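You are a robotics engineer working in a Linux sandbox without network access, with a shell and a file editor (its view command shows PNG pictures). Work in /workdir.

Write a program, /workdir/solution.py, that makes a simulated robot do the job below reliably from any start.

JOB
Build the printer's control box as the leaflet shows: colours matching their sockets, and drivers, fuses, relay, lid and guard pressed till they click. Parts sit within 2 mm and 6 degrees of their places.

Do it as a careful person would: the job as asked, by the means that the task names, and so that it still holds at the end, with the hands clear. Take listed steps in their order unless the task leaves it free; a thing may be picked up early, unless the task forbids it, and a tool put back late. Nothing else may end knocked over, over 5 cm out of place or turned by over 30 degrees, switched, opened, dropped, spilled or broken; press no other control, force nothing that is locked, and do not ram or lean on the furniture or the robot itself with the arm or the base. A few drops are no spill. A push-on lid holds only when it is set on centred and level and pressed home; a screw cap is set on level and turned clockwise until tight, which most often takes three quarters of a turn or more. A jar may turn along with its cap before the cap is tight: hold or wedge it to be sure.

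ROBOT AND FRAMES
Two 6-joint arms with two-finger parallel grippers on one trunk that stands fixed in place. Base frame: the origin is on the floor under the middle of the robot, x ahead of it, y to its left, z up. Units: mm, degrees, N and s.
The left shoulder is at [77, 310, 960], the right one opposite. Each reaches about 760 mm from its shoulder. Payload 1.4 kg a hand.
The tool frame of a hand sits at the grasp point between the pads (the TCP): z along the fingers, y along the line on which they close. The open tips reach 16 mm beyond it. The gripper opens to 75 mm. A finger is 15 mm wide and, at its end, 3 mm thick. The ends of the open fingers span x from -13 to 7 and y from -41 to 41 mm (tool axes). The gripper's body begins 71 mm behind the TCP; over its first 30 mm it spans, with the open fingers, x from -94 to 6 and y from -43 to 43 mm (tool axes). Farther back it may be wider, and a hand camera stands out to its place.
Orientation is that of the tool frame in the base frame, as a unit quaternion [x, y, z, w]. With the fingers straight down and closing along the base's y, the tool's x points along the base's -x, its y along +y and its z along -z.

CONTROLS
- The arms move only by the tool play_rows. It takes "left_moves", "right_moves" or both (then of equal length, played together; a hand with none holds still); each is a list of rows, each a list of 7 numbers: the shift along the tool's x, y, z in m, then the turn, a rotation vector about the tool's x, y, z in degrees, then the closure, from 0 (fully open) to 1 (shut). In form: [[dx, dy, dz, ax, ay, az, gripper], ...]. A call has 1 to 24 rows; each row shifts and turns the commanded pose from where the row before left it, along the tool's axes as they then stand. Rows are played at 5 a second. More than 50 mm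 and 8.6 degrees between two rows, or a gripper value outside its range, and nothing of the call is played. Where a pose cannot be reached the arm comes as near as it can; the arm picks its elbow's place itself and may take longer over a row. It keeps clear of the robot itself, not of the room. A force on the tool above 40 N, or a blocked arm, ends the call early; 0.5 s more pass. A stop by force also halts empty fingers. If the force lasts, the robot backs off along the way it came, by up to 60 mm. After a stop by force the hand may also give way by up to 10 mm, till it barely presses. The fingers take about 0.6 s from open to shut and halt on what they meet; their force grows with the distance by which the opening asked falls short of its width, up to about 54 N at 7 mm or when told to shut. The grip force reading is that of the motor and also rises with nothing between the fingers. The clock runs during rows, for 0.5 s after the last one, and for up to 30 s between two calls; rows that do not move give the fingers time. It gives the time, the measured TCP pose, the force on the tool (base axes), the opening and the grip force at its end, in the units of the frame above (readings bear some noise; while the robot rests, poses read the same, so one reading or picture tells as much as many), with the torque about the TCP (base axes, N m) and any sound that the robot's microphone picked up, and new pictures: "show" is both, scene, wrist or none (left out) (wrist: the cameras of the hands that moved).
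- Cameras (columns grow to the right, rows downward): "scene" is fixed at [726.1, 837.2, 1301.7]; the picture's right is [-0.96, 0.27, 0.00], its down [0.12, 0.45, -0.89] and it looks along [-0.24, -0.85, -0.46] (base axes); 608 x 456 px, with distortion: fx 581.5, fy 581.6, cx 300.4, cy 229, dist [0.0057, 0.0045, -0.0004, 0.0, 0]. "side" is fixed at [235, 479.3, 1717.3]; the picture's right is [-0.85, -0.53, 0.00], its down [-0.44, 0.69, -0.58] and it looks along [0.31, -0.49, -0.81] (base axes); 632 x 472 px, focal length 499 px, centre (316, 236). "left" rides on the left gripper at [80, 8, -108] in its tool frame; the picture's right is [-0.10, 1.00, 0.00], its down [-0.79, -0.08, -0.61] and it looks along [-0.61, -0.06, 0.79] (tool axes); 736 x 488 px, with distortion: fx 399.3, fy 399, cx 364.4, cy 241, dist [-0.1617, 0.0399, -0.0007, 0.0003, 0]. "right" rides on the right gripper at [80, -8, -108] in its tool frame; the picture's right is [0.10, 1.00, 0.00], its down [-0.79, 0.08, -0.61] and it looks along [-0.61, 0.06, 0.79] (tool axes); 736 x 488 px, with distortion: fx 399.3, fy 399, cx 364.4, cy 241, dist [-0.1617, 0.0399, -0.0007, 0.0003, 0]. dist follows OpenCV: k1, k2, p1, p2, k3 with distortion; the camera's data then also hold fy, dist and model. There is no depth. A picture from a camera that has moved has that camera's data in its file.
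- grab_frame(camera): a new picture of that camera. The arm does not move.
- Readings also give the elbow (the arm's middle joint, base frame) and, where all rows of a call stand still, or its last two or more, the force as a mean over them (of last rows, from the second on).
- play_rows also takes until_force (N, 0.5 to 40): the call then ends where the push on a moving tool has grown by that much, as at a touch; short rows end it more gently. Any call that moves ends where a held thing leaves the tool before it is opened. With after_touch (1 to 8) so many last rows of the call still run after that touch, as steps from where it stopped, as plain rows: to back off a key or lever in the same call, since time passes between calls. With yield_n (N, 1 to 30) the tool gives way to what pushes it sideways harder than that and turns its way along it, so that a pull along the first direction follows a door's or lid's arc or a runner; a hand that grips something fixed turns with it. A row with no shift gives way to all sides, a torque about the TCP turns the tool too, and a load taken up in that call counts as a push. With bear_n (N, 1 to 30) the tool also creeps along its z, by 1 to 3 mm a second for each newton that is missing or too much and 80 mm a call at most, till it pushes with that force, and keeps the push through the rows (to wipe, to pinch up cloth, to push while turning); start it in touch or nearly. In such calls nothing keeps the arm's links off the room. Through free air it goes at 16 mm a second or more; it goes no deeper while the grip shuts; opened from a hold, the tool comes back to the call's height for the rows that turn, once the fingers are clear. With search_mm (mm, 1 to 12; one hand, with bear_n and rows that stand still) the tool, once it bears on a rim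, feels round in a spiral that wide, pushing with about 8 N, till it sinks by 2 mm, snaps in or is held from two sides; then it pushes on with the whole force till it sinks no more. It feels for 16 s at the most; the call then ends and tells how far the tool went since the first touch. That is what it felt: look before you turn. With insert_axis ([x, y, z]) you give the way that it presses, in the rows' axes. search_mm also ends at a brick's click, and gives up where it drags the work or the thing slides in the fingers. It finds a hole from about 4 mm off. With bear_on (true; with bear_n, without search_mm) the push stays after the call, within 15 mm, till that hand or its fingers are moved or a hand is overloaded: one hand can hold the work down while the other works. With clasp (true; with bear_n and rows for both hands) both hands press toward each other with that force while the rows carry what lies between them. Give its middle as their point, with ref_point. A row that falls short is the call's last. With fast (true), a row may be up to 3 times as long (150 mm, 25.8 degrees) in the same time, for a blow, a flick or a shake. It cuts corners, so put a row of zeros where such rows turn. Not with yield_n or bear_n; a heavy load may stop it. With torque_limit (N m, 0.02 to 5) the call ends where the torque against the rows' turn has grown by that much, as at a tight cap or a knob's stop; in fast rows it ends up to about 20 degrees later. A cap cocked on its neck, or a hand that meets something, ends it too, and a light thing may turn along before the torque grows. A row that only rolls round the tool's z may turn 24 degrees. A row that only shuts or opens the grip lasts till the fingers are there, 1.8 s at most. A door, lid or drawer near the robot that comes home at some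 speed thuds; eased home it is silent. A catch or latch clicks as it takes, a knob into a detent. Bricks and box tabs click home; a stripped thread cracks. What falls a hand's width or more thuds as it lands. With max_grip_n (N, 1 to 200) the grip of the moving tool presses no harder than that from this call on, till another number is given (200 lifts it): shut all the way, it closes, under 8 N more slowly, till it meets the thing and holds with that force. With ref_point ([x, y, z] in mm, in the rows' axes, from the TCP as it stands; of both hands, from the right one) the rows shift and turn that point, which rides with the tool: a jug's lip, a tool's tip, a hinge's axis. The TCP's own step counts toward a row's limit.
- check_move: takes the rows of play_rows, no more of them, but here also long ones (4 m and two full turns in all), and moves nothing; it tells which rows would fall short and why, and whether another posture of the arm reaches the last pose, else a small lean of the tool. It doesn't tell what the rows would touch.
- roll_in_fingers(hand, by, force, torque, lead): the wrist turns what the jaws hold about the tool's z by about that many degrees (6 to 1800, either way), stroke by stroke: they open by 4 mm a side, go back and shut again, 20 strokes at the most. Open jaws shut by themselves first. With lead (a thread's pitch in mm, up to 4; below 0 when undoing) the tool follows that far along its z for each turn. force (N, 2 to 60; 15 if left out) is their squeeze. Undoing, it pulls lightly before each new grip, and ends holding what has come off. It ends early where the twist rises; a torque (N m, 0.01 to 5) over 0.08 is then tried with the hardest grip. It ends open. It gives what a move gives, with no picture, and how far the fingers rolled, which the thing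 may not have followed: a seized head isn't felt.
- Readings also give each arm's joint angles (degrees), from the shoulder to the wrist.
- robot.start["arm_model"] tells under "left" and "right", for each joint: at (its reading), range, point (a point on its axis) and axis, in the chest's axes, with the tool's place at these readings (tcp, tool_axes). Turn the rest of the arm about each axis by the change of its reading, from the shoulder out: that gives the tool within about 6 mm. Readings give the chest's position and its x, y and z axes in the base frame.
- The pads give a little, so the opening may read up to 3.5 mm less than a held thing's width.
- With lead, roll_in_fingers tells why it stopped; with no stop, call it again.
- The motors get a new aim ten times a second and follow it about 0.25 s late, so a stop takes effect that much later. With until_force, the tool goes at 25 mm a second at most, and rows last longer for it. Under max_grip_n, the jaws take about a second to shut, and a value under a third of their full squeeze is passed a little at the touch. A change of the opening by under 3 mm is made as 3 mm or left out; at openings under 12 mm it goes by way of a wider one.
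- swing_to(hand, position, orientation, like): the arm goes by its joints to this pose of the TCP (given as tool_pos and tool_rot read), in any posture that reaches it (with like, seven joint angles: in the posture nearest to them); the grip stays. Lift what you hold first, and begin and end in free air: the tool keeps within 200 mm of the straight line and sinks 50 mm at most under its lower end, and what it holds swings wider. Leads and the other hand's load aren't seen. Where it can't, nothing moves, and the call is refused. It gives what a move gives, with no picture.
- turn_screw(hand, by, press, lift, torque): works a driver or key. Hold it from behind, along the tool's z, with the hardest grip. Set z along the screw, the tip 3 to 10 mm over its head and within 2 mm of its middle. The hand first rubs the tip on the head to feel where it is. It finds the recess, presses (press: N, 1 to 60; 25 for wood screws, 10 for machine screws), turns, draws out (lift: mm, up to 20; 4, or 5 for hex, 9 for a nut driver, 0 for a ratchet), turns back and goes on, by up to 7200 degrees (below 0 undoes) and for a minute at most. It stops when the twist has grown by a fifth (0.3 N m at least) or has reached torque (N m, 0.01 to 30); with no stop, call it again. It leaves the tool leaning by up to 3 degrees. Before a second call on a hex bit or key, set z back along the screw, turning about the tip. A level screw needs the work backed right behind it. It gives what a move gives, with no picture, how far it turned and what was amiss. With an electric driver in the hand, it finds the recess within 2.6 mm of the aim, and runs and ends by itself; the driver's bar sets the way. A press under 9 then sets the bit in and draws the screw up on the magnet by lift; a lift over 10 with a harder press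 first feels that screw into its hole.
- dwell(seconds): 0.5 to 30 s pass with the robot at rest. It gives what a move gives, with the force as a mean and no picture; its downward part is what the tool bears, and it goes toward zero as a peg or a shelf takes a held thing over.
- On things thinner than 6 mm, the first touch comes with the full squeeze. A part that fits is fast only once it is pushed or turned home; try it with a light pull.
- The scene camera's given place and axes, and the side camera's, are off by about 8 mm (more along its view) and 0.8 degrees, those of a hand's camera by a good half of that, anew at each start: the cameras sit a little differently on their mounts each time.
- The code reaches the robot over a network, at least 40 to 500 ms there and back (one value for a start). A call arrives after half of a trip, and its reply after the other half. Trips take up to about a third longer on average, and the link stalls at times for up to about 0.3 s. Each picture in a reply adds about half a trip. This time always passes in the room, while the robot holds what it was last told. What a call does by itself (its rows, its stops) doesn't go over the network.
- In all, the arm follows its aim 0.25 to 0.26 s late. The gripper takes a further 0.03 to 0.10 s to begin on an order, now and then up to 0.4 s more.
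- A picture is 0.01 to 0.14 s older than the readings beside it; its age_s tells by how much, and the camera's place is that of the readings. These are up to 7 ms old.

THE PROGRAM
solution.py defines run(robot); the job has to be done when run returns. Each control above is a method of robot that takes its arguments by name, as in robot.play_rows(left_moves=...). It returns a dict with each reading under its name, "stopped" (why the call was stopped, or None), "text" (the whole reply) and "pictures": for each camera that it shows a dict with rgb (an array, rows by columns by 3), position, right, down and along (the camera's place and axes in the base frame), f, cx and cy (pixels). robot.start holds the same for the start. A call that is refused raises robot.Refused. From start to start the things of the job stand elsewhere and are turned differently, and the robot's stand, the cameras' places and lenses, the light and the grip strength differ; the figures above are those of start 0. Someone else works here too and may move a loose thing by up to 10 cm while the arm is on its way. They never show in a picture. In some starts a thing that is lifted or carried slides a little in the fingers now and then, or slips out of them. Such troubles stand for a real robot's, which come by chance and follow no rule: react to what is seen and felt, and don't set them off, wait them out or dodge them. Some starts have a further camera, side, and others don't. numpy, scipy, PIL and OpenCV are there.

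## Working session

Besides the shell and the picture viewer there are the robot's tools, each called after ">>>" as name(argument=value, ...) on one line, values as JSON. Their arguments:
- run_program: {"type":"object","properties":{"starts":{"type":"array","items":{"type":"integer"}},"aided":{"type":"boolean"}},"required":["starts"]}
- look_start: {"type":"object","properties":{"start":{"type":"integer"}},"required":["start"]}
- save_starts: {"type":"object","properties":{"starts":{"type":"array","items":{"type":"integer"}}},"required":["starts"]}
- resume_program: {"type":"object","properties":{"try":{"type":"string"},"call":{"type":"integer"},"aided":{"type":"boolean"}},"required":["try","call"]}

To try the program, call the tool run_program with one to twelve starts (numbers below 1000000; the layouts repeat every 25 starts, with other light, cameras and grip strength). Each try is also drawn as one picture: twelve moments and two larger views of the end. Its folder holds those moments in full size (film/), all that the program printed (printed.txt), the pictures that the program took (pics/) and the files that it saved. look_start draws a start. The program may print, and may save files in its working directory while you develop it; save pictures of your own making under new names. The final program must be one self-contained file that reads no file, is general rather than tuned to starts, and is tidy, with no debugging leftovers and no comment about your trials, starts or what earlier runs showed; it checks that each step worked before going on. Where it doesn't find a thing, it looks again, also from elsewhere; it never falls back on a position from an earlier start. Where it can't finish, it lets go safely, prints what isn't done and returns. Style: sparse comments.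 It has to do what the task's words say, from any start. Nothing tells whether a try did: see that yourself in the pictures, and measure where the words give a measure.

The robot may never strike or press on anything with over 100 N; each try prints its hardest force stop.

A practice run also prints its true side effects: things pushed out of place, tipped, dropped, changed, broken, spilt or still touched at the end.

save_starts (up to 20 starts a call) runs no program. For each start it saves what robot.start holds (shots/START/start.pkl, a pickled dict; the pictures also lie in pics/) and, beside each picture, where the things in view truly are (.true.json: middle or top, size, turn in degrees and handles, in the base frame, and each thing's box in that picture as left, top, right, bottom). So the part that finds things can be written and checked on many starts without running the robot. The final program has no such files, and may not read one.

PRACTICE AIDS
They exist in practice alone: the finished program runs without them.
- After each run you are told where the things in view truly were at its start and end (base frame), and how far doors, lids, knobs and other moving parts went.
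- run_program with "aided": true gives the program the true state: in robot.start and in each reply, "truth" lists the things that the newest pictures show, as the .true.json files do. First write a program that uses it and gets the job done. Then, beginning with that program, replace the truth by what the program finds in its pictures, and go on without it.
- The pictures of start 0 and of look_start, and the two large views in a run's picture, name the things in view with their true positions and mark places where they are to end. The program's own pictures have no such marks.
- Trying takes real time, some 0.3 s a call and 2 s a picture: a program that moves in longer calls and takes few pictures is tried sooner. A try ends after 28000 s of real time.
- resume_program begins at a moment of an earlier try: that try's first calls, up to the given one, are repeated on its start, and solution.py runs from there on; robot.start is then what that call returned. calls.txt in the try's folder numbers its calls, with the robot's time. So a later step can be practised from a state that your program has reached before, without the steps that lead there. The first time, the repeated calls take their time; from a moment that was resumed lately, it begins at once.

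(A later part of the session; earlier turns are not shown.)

```bash
cd /workdir && wc -l src/*.py && cat src/g_job.py
```

```text
  175 src/a_geom.py
  273 src/b_vision.py
  114 src/c_parts.py
  266 src/d_world.py
  205 src/e_arm.py
  148 src/f_find.py
  567 src/g_job.py
 1748 total
# ---------------------------------------------------------------- the job

HAND, SPREADS = hand_points()
SQUARE = (0, 90, 180, 270)
TIP = np.array([0., 0, 16])
GIVE = .12  # mm that an arm sinks by its readings, but not in truth, for a newton
RELEASE = 6  # by how much the fingers open to leave a part
STATIONS = [np.array([x, y, TABLE]) for x, ys in ((440, (280, 30, -230, -450)), (570, (-480, -220, 40, 300)),
                                                  (360, (280, 0, -300)), (450, (500, -600))) for y in ys]


class Hopeless(Exception):
    pass


class Missing(Trouble):
    def __init__(self, thing):
        super().__init__('the %s is not where it was' % thing.name)
        self.thing = thing


def hold(point, yaw, tilt):
    R = aim(yaw, tilt)
    return pose(np.asarray(point, float) - R @ PINCH, R)


def grips(middle, across_x, across_y, heights, offsets=(0,)):
    """Grips on a block. Across each axis it has a width and a cost; the first height is the best."""
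    return [(np.r_[middle, z] + spin(2, yaw)[:, 0] * offset, yaw, width, cost + 3 * abs(offset) + 6 * k)
            for yaw, (width, cost) in zip(SQUARE, 2 * [across_y, across_x])
            for k, z in enumerate(heights) for offset in offsets]


def tilt_of(T):
    return np.degrees(np.arctan2(-T[..., 2, 0], -T[..., 2, 2]))


def outline(model):
    """Points all round a model's lower side."""
    ring = model.corners[ConvexHull(model.corners[:, :2]).vertices]
    P = np.vstack([np.linspace(a, b, 2 + int(np.linalg.norm(b - a) / 8)) for a, b in zip(ring, np.roll(ring, 1, 0))])
    return np.vstack([P * [1, 1, 0], P * [.5, .5, 0], model.corners])


class Plan:
    """An arm, its tool's pose in the part's frame, the width that it grips and where the part goes."""

    def __init__(self, arm, grasp, width, place):
        self.arm, self.grasp, self.width, self.place = arm, grasp, width, place
        self.opening = min(75, width + 17)


class Job:
    def __init__(self, robot):
        self.robot = robot
        self.left, self.right = self.arms = [Arm(robot, 'left'), Arm(robot, 'right')]
        walls = [((x, s * 46.5, 16), yaw, 3, abs(x) / 5) for x in range(-48, 49, 16) for s in (1, -1) for yaw in (0, 180)]
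        walls += [((s * 60.4, y, 16), yaw, 3, 3 + abs(y) / 5) for y in (-17, 0, 20) for s in (1, -1) for yaw in (90, 270)]
        self.case = Thing('case', case_model(), BLUE, 1, walls, .5)
        self.board = Thing('board', board_model(), GREEN, 1, grips((2, -9), (20, 0), (13, 8), [17]), .48)
        self.board.goes_on(self.case, flat(0, -.1, 11.85), 6.5, False)
        model, ways = driver_model(), grips((0, 0), (12, 0), (13, 25), [17])
        self.drivers = [Thing('driver %d' % (k + 1), model, BLUE, 1, ways, .52, 4).goes_on(self.board, flat(x, y, 3.1), 7.2)
                        for k, (x, y) in enumerate(DRIVER_SOCKETS)]
        # The last socket lies outside the pegs: a push there tips the board till its corner meets the floor.
        self.drivers[-1].lean = twist(np.radians([0, 0, 0, -8.2, 2.7, 0]))
        ways = grips((0, 0), (6.3, 0), (19, 25), [15.5])
        self.fuses = [Thing(name, fuse_model(colour), colour, 2, ways, .61, 4.5).goes_on(self.board, flat(x, y, 2.5), 7.7)
                      for (name, (x, y)), colour in zip(FUSE_SOCKETS.items(), (RED, YELLOW))]
        ways = grips((0, 0), (15.2, 0), (19, 6), [18, 14.5], (0, 3, -3))
        self.relay = Thing('relay', relay_model(), BLUE, 2, ways, .53, 9).goes_on(self.board, flat(*RELAY_SOCKET, 2.6), 7.6)
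        self.lid = Thing('lid', lid_model(), ORANGE, 2, grips((0, 0), (52, 0), (52, 25), [36]))
        self.lid.goes_on(self.case, flat(0, 0, 17), 5).span = 42
        self.fan = Thing('fan', fan_model(), None, 4, grips((0, 0), (40, 0), (40, 0), [7.3]), .5)
        self.fan.goes_on(self.lid, flat(0, 0, 38.9), 16.5, False)
        self.guard = Thing('guard', guard_model(), None, 4, grips((0, 0), (40, 0), (40, 0), [7]), .6)
        self.guard.goes_on(self.lid, flat(0, 0, 48.9), 6.5)
        self.trays = [Thing('tray', tray_model(), SLATE, 2) for _ in range(2)]
        self.todo = [self.board, *self.drivers, *self.fuses, self.relay, self.lid, self.fan, self.guard]
        self.world = World(self.arms, [self.case, *self.todo, *self.trays])
        self.finder = Finder(self.world, self.trays)
        self.parked, self.busy, self.holders = set(), self.left, []

    # -- getting about

    def terrain(self, without=()):
        return Terrain(self.world, self.trays, without)

    def load(self, arm):
        return next((t for t in self.world.things if t.parent is arm), None)

    def in_hand(self, part):
        return inv(part.parent.tool()) @ self.world.where(part)

    def underside(self, arm):
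        """Points under a hand and what it holds, in the tool's frame."""
        part = self.load(arm)
        return np.vstack([HAND + SPREADS * arm.width] + ([xf(self.in_hand(part), outline(part.model))] if part else []))

    def park(self, arm):
        if arm not in self.parked:
            side = np.sign(arm.kin.base[1])
            self.cross(arm, hold((270, side * 400, 950), side * 20, 0))
            self.parked.add(arm)

    def travel(self, arm, goal, **options):
        self.park(self.right if arm is self.left else self.left)
        self.parked.discard(arm)
        self.busy = arm
        self.cross(arm, goal, **options)

    def cross(self, arm, goal, **options):
        """Go up, across at the lowest level that is clear, and down."""
        terrain, start = self.terrain(), arm.tool()
        points = np.vstack([self.underside(arm), HAND + SPREADS * 75 * (1 - options.get('closure', arm.closure))])
        for level in min(start[2, 3], goal[2, 3]) + np.arange(0, 200, 8):
            A, B = (raised(T, max(0, level - T[2, 3])) for T in (start, goal))
            up, down = arm.line(start, A), arm.line(B, goal)
            qs = np.linspace(up[-1], down[0], 50)
            if terrain.room(arm.kin.tool(qs + self.world.error(arm, qs)), points).min() > 15:
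                break
        arm.glide(np.vstack([up, qs, down]), **options)

    # -- searching

    def landmarks(self, arm, but=()):
        eye = self.world.locate(arm)[0][:3, 3]
        return [t for t in self.world.things if t not in but and t.T is not None and t.parent is None
                and np.linalg.norm(self.world.where(t)[:3, 3] - eye) < 230 + 2.5 * t.model.half.max()]

    def scan(self, point, distance, turn):
        """Look at a point past the fingertips with the best placed hand; returns that arm, or None."""
        for arm in sorted(self.arms, key=lambda a: abs(a.kin.base[1] - point[1]) + 1000 * bool(self.load(a))):
            radial = np.degrees(np.arctan2(*(point - arm.kin.base)[1::-1]))
            for tilt, more in ((5, 0), (-5, 0), (12, 0), (-15, 0), (20, 0), (28, 10), (35, 40)):
                R = aim(radial + turn, tilt)
                goal = pose(point - R @ (arm.mount[:3, 3] + (distance + more) * unit(np.array([-.4, 0, 1]))), R)
                if arm.kin.slack(arm.solve(goal)) > 2:
                    self.travel(arm, goal, show=True, closure=arm.closure * bool(self.load(arm)))
                    arm.look(also=self.landmarks(arm))
                    return arm
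        return None

    def inspect(self, thing, point):
        """Look closely, and from other sides, till it is clear whether and how the thing lies at a point."""
        failures = 0
        for distance, turn in ((235, 0), (195, 0), (195, 40), (195, -40)):
            arm = self.scan(point, distance + .6 * thing.model.half.max(), turn)
            if arm is None:
                continue
            if thing.T is None:
                spots = [p for p in self.finder.spots(arm, arm.last, thing) if np.linalg.norm(p - point) < 50]
                if not spots:
                    return
                point = min(spots, key=lambda p: np.linalg.norm(p - point))
            else:
                point = xf(thing.T, thing.model.centre)
            lead = self.finder.identify(arm, arm.last, thing, point)
            failures += lead is None
            if failures == 2 or lead is not None and lead > 8:
                return

    def search(self, near=None):
        """Look over the table, first about a point, till every thing is found."""
        things = sorted(self.world.things, key=lambda t: (t in self.trays, t.model.half.max() < 30, t is self.case))
        for turn in (0, 30, -30):
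            points = STATIONS[:] if near is None else [near, *sorted(STATIONS, key=lambda p: np.linalg.norm(p - near))]
            tried = []
            while points and (wanted := [t for t in things if t.T is None]):
                point = points.pop(0)
                arm = self.scan(point, 360, turn)
                if arm is None:
                    continue
                for tray in [t for t in wanted if t in self.trays][:1]:
                    if self.finder.find_tray(arm, arm.last, tray) and abs(tray.T[0, 3] - 20 - point[0]) > 20:
                        points.insert(0, tray.T[:3, 3] - [20, 0, 0])
                leads = [(t, p) for t in wanted if t not in self.trays for p in self.finder.spots(arm, arm.last, t)]
                for thing, spot in leads:
                    taken = any((np.abs(xf(inv(t.T), spot) - t.model.centre) < t.model.half + 10).all()
                                for t in wanted if t.T is not None and t not in self.trays)
                    again = any(model is thing.model and np.linalg.norm(spot - p) < 15 for model, p in tried)
                    unlikely = not turn and thing not in (self.case, self.relay) and (spot[:2] > (640, 530)).any()
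                    if thing.T is None and not (taken or again or unlikely):
                        tried.append((thing.model, spot))
                        self.inspect(thing, spot)
        if any(t.T is None for t in things):
            raise Hopeless('not found: ' + ', '.join(t.name for t in things if t.T is None))

    # -- planning

    def strain(self, arm, T):
        """What it costs to work with the tool at these poses; infinite beyond the reach."""
        q = arm.solve(T)
        slack = arm.kin.slack(q)
        cost = np.abs(tilt_of(T) - 6) / 2 + np.maximum(14 - slack, 0) * 1.5 + np.maximum(55 - q[..., 2], 0) * .7
        return np.where((slack > 3) & (np.abs(T[..., 2, 1]) < .2) & (T[..., 2, 2] < -.5), cost, np.inf)

    def grasps(self, arm, part):
        """The ways in which the arm can take a part, or holds it: tool poses in its frame, widths and costs."""
        if part.parent is arm:
            return inv(self.in_hand(part))[None], np.array([part.plan.width]), np.zeros(1)
        tilts = np.arange(-180, 180, 3)
        grasps = np.concatenate([hold(point, yaw, tilts) for point, yaw, _, _ in part.grips])
        widths, costs = np.repeat([g[2:] for g in part.grips], len(tilts), 0).T
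        tools, terrain = self.world.where(part) @ grasps, self.terrain()
        costs = costs + self.strain(arm, tools)
        i = np.flatnonzero(np.isfinite(costs))
        room = np.min([terrain.room(tools[i], HAND + SPREADS * np.minimum(widths[i] + gap, 75)[:, None, None])
                       for gap in (12, 17)], 0)
        lift = np.clip(2.6 - room, 0, part.lift)
        grasps[i, :3, 3] += lift[:, None] * self.world.where(part)[2, :3]
        costs[i] += 3 * lift + 6 * np.maximum(2.6 - room - lift, 0)
        return (a[i[room + lift > .8]] for a in (grasps, widths, costs))

    def plan(self, part, places, costs=0, tilts=(-58, 58)):
        """The cheapest way to take a part and bring it to one of these places, or None."""
        terrain, held, best = self.terrain([part]), part.parent in self.arms, (np.inf, None)
        costs = np.broadcast_to(costs, len(places))
        for arm in [part.parent] if held else self.arms:
            grasps, widths, extra = self.grasps(arm, part)
            x, y, z = np.einsum('pi,gij->jgp', places[:, 2, :3], grasps[:, :3, :3])
            tilt = np.degrees(np.arctan2(-x, -z))
            g, p = np.nonzero((np.abs(y) < (.19 if held else .06)) & (tilts[0] < tilt) & (tilt < tilts[1]))
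            bound = extra[g] + costs[p] + np.abs(tilt[g, p] - 6) / 2
            for k in np.array_split(np.argsort(bound), len(bound) // 1000 + 1):
                if not len(k) or bound[k[0]] >= best[0]:
                    break
                tools = places[p[k]] @ grasps[g[k]]
                total = extra[g[k]] + costs[p[k]] + self.strain(arm, tools)
                i = np.flatnonzero(total < best[0])
                i = i[terrain.room(tools[i], HAND + SPREADS * (widths[g[k[i]], None, None] + RELEASE)) > 2 - 3 * held]
                if len(i):
                    j = k[i[total[i].argmin()]]
                    best = total[i].min(), Plan(arm, grasps[g[j]], widths[g[j]], places[p[j]])
        return best[1]

    def seats(self, part):
        return self.world.where(part.base) @ part.seat @ flat(0, 0, 0, np.arange(part.turns) * 360 / part.turns) @ part.lean

    def least_tilt(self, arm, places, point, yaws):
        """For each place of the case, the least tilt at which the arm reaches a point of it."""
        tilts = np.arange(0, 41, 2)
        q = arm.solve(places[:, None, None] @ hold(point, np.array(yaws)[:, None], tilts))
        return np.where((arm.kin.slack(q) > 10) & (q[..., 2] > 45), tilts, 60).min((1, 2))

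    def awkwardness(self, places):
        """How badly the arms have to stretch or twist to fill the case at these places."""
        turn = np.abs(wrap(np.degrees(np.arctan2(places[:, 1, 0], places[:, 0, 0])) + 100))
        needs = [self.least_tilt(self.left, places, (x, 21, 32), [90]) for x in (-36, 36)]
        needs += [self.least_tilt(self.right, places, (*RELAY_SOCKET, 32), SQUARE) - 2,
                  self.least_tilt(self.right, places, (0, 0, 53), SQUARE) - 6]
        return np.max(needs, 0) + .2 * np.sum(needs, 0) + turn / 10 + np.maximum(turn - 40, 0)

    def case_places(self):
        """Places for the case on the bare table between the trays, as near the front as it goes."""
        terrain = self.terrain([self.case])
        middles = np.array([self.world.where(tray)[:3, 3] for tray in self.trays])
        rim = outline(self.case.model) * [1.13, 1.16, 0]
        places = []
        for yaw in np.arange(0, 360, 7.5):
            depth = (np.abs(spin(2, yaw)[0, :2]) * self.case.model.half[:2]).sum()
            x, y = np.meshgrid(middles[:, 0].mean() - 105 + depth + np.arange(0, 130, 10),
                               np.arange(*np.sort(middles[:, 1]) + [200, -200], 6))
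            T = pose(np.stack([x, y, 0 * x + TABLE], -1), spin(2, yaw))
            free = terrain.under(xf(T, rim)).max(-1) < TABLE + 1
            places += [row[ok][0] for row, ok in zip(T, free) if ok.any()]
        return np.reshape(places, (-1, 4, 4))

    def rests(self, part):
        """Places to set a part down and their costs: on its feet if possible, else ready to be stood up."""
        terrain, small = self.terrain([part]), part.model.half.max() < 15
        grid = np.mgrid[-130:131:20, -65:66:13, 4:5].reshape(3, -1).T
        spots = np.vstack([xf(self.world.where(tray), grid) for tray in self.trays])
        radius = 29 if small else np.linalg.norm(part.model.half[:2]) + 4
        around = np.c_[np.vstack([disc(0, 0, r, 24) for r in np.linspace(0, radius, 6)]), np.zeros(144)]
        spots = spots[terrain.under(spots[:, None] + around).max(1) < TRAY + 1.5]
        for holder in self.holders:
            spots = spots[np.linalg.norm(spots - holder, axis=1) > radius + 16]
        turns = [(spin(axis, lean), abs(lean) * 2.5) for axis in (0, 1) for lean in range(-15, 16, 3) if small or not lean]
        turns += [(spin(axis, side + lean), 200 + abs(lean))
                  for axis in (0, 1) for side in (90, -90) for lean in range(-30, 31, 10) if small]
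        R = (spin(2, np.arange(0, 360, 15))[:, None] @ [R for R, _ in turns]).reshape(-1, 3, 3)
        cost = np.tile([cost for _, cost in turns], 24)
        origins = -R @ part.model.centre - np.outer(((part.model.corners - part.model.centre) @ R[:, 2].T).min(0), UP)
        places, costs = [np.empty((0, 4, 4))], [[]]
        for arm, reach in itertools.product(self.arms, (320, 420)):
            out, chosen = (spots - arm.kin.base)[:, :2], []
            far = np.linalg.norm(out, axis=1)
            for k in np.argsort(np.abs(far - reach) + np.abs(out[:, 1]) / 5):
                if len(chosen) < 4 and all(np.linalg.norm(spots[k] - spots[j]) > 40 for j in chosen):
                    chosen.append(k)
                    feet_away = -R[:, :2, 2] @ unit(out[k])
                    places.append(pose(spots[k] + origins, R))
                    costs.append(cost + np.where(cost < 200, 0, 100 * (1 - feet_away) + abs(far[k] - 420) / 4))
        return np.concatenate(places), np.concatenate(costs)

    # -- handling

    def take(self, part, plan):
        arm, world, part.plan = plan.arm, self.world, plan
        if part.parent is arm:
            return
        planned = world.where(part)
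        for height in (65, 24, 3):
            goal = raised(world.where(part) @ plan.grasp, height) @ pose((0, 0, -.4 * height * (height > 3)))
            if height == 65:
                self.travel(arm, goal, show=True, closure=0)
            else:
                arm.move(goal, speed=8 if height == 3 else 20, show=True, closure=1 - plan.opening / 75)
            if not arm.look(part, also=self.landmarks(arm, [part, *self.trays]))[0]:
                raise Missing(part)
            moved = inv(planned) @ world.where(part)
            if height == 65 and (angle(moved) > 12 or np.linalg.norm(moved[:3, 3]) > 25):
                raise Trouble('the %s lies elsewhere' % part.name)
        arm.creep(world.where(part) @ plan.grasp, PINCH, (1, .7, .7), (1, 1.5, 1.5))
        arm.grip(0, 60 if part.clicks else 40)
        if not -3.5 < arm.width - plan.width < 2.5:
            arm.grip(plan.opening)
            raise Missing(part)
        # The pads centre the part and set it square to themselves.
        off = untwist(pose(-PINCH) @ inv(arm.tool()) @ world.where(part) @ plan.grasp @ pose(PINCH)) * [1, 0, 1, 0, 1, 0]
        held = arm.tool() @ pose(PINCH) @ twist(off) @ pose(-PINCH) @ inv(plan.grasp)
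        world.put(part, inv(world.locate(arm)[0]) @ held, .35, .7, arm)
        world.unsettle(part, .3)
        arm.rise(22, show=True)
        self.check_hold(part)

    def check_hold(self, part):
        """Look how a part sits in the fingers; it may have slid or dropped."""
        arm = part.parent
        self.world.unsettle(part, .06)
        if not arm.look(part)[0] or arm.width < part.plan.width - 3.5:
            raise Missing(part)

    def let_go(self, part, opening, onto=None):
        arm = part.parent
        arm.grip(min(opening, 75))
        self.world.attach(part, onto)
        arm.rise(40, show=True)

    def set_down(self, part):
        """Put a held part on the table or a tray, and see where it comes to rest."""
        arm, place = part.parent, part.plan.place
        self.travel(arm, raised(place, 18) @ inv(self.in_hand(part)), show=True)
        self.check_hold(part)
        goal = raised(place, 3) @ inv(self.in_hand(part))
        arm.move(goal, speed=8)
        arm.creep(goal, xf(self.in_hand(part), part.model.centre), (2.5, 2.5, 1.2), (1.5, 1.5, 3))
        arm.sink(4)
        arm.relax()
        self.let_go(part, part.plan.opening)
        self.finder.settle(part, self.world.where(part))
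        if not arm.look(part)[0]:
            raise Missing(part)

    def gap(self, part, seat):
        """Where the part is, seen from its seat."""
        return inv(self.world.where(part.base) @ seat) @ self.world.where(part)

    def line_up(self, part, seat, offset):
        """Bring a held part just over its seat."""
        arm, world = part.parent, self.world
        touch = part.depth + angle(part.lean) / 6

        def goal(height):
            place = world.where(part.base) @ seat @ pose((*offset, 0)) @ part.lean
            return raised(place, touch + height) @ inv(self.in_hand(part))

        def check(may_hide=True):
            self.check_hold(part)
            world.unsettle(part.base, .03)
            seen = world.track(arm, arm.last, part.base)
            if part is self.lid and not may_hide:
                seen = world.track(arm, arm.last, self.board) or seen
            if not (seen or may_hide and seen is None):
                raise Missing(part.base)

        if np.linalg.norm(self.gap(part, seat)[:3, 3]) > touch + 20:
            if part.model.half[0] > 30:
                # A broad part hides its seat, so the first look is from beside it.
                terrain, points = self.terrain(), self.underside(arm)
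                peeks = [goal(height) @ pose((0, side * 1.3 * part.model.half[0], 0)) for height in (40, 70) for side in (1, -1)]
                self.travel(arm, min(peeks, key=lambda T: (terrain.room(T, points) < 12, arm.solve(T)[2] < 40,
                                                           np.linalg.norm((T - arm.tool())[:3, 3]))), show=True)
                check(False)
            self.travel(arm, goal(25), show=True)
            check(part.model.half[0] > 30)
        arm.move(goal(7.5), speed=12, show=True)
        check()
        for _ in range(4):
            there = arm.creep(goal(0), self.in_hand(part)[:3, 3], (.5, .35, 2.5), (.8, .8, min(.6, 15 / part.model.half[0])), 5)
            before = self.gap(part, seat)
            if before[2, 3] < touch + 1:
                if np.abs(before[:2, 3] - offset).max() < 2:
                    break
                arm.rise(6)
            check()
            if there and np.abs((before - self.gap(part, seat))[:2, 3]).max() < .35:
                break

    def push_home(self, part, seat):
        """Lower and press a part that is lined up. False if it only rests on the rim."""
        arm, point = part.parent, self.in_hand(part)[:3, 3]
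        arm.clicked = False
        arm.sink(self.gap(part, seat)[2, 3] - part.depth + 1)
        forces = (3, 7, 11, 15, 18, 21, 24, 27) if part.clicks else (1.5, 2.5, 3, 4, 4, 4, 5, 5)
        heights = []
        for force in forces:
            arm.press(force, point)
            heights.append(self.gap(part, seat)[2, 3] + GIVE * force)
            if arm.clicked if part.clicks else heights[-1] < 1 and force > 2:
                break
        arm.relax()
        self.world.strain(arm, force / 2)
        self.world.unsettle(part, .3)
        self.world.unsettle(part.base, .3)
        return arm.clicked or heights[-1] < max(part.depth - 3.5 - angle(part.lean) / 6, heights[0] - 2.2)

    def lift_off(self, part, seat):
        """Raise a part off the rim. If the board comes up with it, it was in: both go back, and the answer is False."""
        arm, board = part.parent, self.board
        arm.rise(6, show=True)
        if part.base is not board:
            return True
        self.world.loosen(board, (.5, .5, 4), (4, 4, .5))
        arm.look(self.case, board)
        lifted = ((board.T - board.seat) @ seat)[2, 3] > 3
        self.world.put(board, board.seat, .5, .4, self.case)
        if lifted:
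            arm.rise(-6)
            self.push_home(part, seat)
        return not lifted

    def thumb(self, arm, part, turn):
        """Press on top of a part with the fingertips."""
        world = self.world
        top = xf(world.where(part), (0, 0, max(P[:, 2].max() for P, _, _ in part.model.solids if np.ptp(P[:, 1]) > 9)))
        goal = pose(top - turn @ TIP, turn)
        arm.move(raised(goal, 6), speed=10, closure=1 - part.span / 75)
        arm.creep(goal, TIP, (.8, .6, 2), (2, 2, 3), 4)
        arm.sink(xf(arm.tool(), TIP)[2] - top[2] + 1)
        for force in (4, 10, 16, 21, 25, 28) if part.clicks else (2, 4):
            arm.press(force, TIP)
            if arm.clicked:
                break
        arm.relax()
        world.unsettle(part.base, .5)
        arm.rise(30, show=True, closure=0)

    def is_home(self, arm, part, seat):
        """Look at a part that has been let go on its seat."""
        doubt = (.3, .5) if arm.clicked else ((.7, .7, 2), (3, 3, 1))
        self.world.put(part, raised(seat, 0 if arm.clicked else 1), *doubt, part.base)
        seen = arm.look(part.base, part)[1]
        gap = self.gap(part, seat)
        return arm.clicked if part.clicks else seen and np.abs(gap[:3, 3]).max() < 1.5 and angle(gap) < 3

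    def insert(self, part):
        arm, world = part.parent, self.world
        seats = part.seat @ flat(0, 0, 0, np.arange(part.turns) * 360 / part.turns)
        seat = min(seats, key=lambda S: angle(inv(world.where(part.base) @ S) @ part.plan.place))
        for offset in ((0, 0), (0, 0), (0, 1), (0, -1), (.7, 0), (-.7, 0), (0, 2), (0, -2)):
            self.line_up(part, seat, offset)
            if self.push_home(part, seat) or not self.lift_off(part, seat):
                break
        else:
            raise Hopeless('the %s does not go in' % part.name)
        turn = arm.tool()[:3, :3]
        self.let_go(part, part.plan.width + RELEASE, part.base)
        for presses in range(4):
            if self.is_home(arm, part, seat):
                return
            if presses < 3:
                self.thumb(arm, part, turn)
        raise Hopeless('the %s does not go home' % part.name)

    def fetch(self, part):
        """Get a part into a grip with which it can be seated; stand it up or turn it first where need be."""
        for _ in range(5):
            plan = self.plan(part, self.seats(part), tilts=(-16, 38))
            if plan:
                return self.take(part, plan)
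            self.shift(part, *self.rests(part))
        raise Hopeless('there is no way to bring the %s to its place' % part.name)

    def shift(self, part, places, costs):
        """Move a thing to the best of these places."""
        plan = self.plan(part, places, costs)
        if plan is None:
            raise Hopeless('there is no way to move the ' + part.name)
        self.take(part, plan)
        self.set_down(part)

    def place_case(self):
        """Bring the case to where both arms can work in it."""
        for _ in range(4):
            places = self.case_places()
            costs = self.awkwardness(places)
            now = np.inf if self.case.parent else self.awkwardness(self.world.where(self.case)[None])[0]
            if now < costs.min() + 8:
                return
            self.shift(self.case, places[costs < now], 4 * costs[costs < now])

    # -- the whole job

    def recover(self, trouble):
        """Get clear and forget what is not where it was; returns the point at which to look for it."""
        arm, world = self.busy, self.world
        lost = world.bottom(trouble.thing) if isinstance(trouble, Missing) else None
        if lost is not None and lost.parent is arm and arm.width > 1.5:
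            self.give_up_hold(arm)
        arm.move(raised(arm.tool(), max(0, TABLE + 90 - arm.tool()[2, 3])), speed=10)
        if lost is None:
            return None
        point = np.r_[world.where(lost)[:2, 3], TABLE]
        lost.T = lost.parent = None
        return point

    def give_up_hold(self, arm):
        """Lower whatever the hand holds onto a free spot, by touch, and let it go."""
        part = self.load(arm)
        plan = self.plan(part, *self.rests(part))
        if plan:
            self.travel(arm, raised(plan.place, 20) @ inv(self.in_hand(part)))
        arm.touch_down()
        self.let_go(part, part.plan.opening)

    def install(self, part):
        near = None
        for _ in range(8):
            try:
                self.search(near)
                self.holders = self.holders or [fuse.T[:3, 3] for fuse in self.fuses]
                if part is self.board and part.parent is None:
                    self.place_case()
                self.fetch(part)
                return self.insert(part)
            except Trouble as trouble:
                print('Again with the %s: %s.' % (part.name, trouble))
                near = self.recover(trouble)
        raise Hopeless('too many mishaps with the ' + part.name)

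    def build(self):
        for arm in self.arms:
            for _ in range(2):
                self.world.calibrate(arm, arm.view)
            arm.sync()
        while self.todo:
            self.install(self.todo[0])
            self.todo.pop(0)

    def withdraw(self):
        for arm in self.arms:
            if self.load(arm):
                self.give_up_hold(arm)
        for arm in self.arms:
            self.park(arm)


def run(robot):
    job = Job(robot)
    for step in (job.build, job.withdraw):
        try:
            step()
        except (Hopeless, Trouble, robot.Refused) as trouble:
            print('Stopped: %s.' % trouble)
    print('Not done: ' + ', '.join(part.name for part in job.todo) if job.todo else 'The control box is built.')
```

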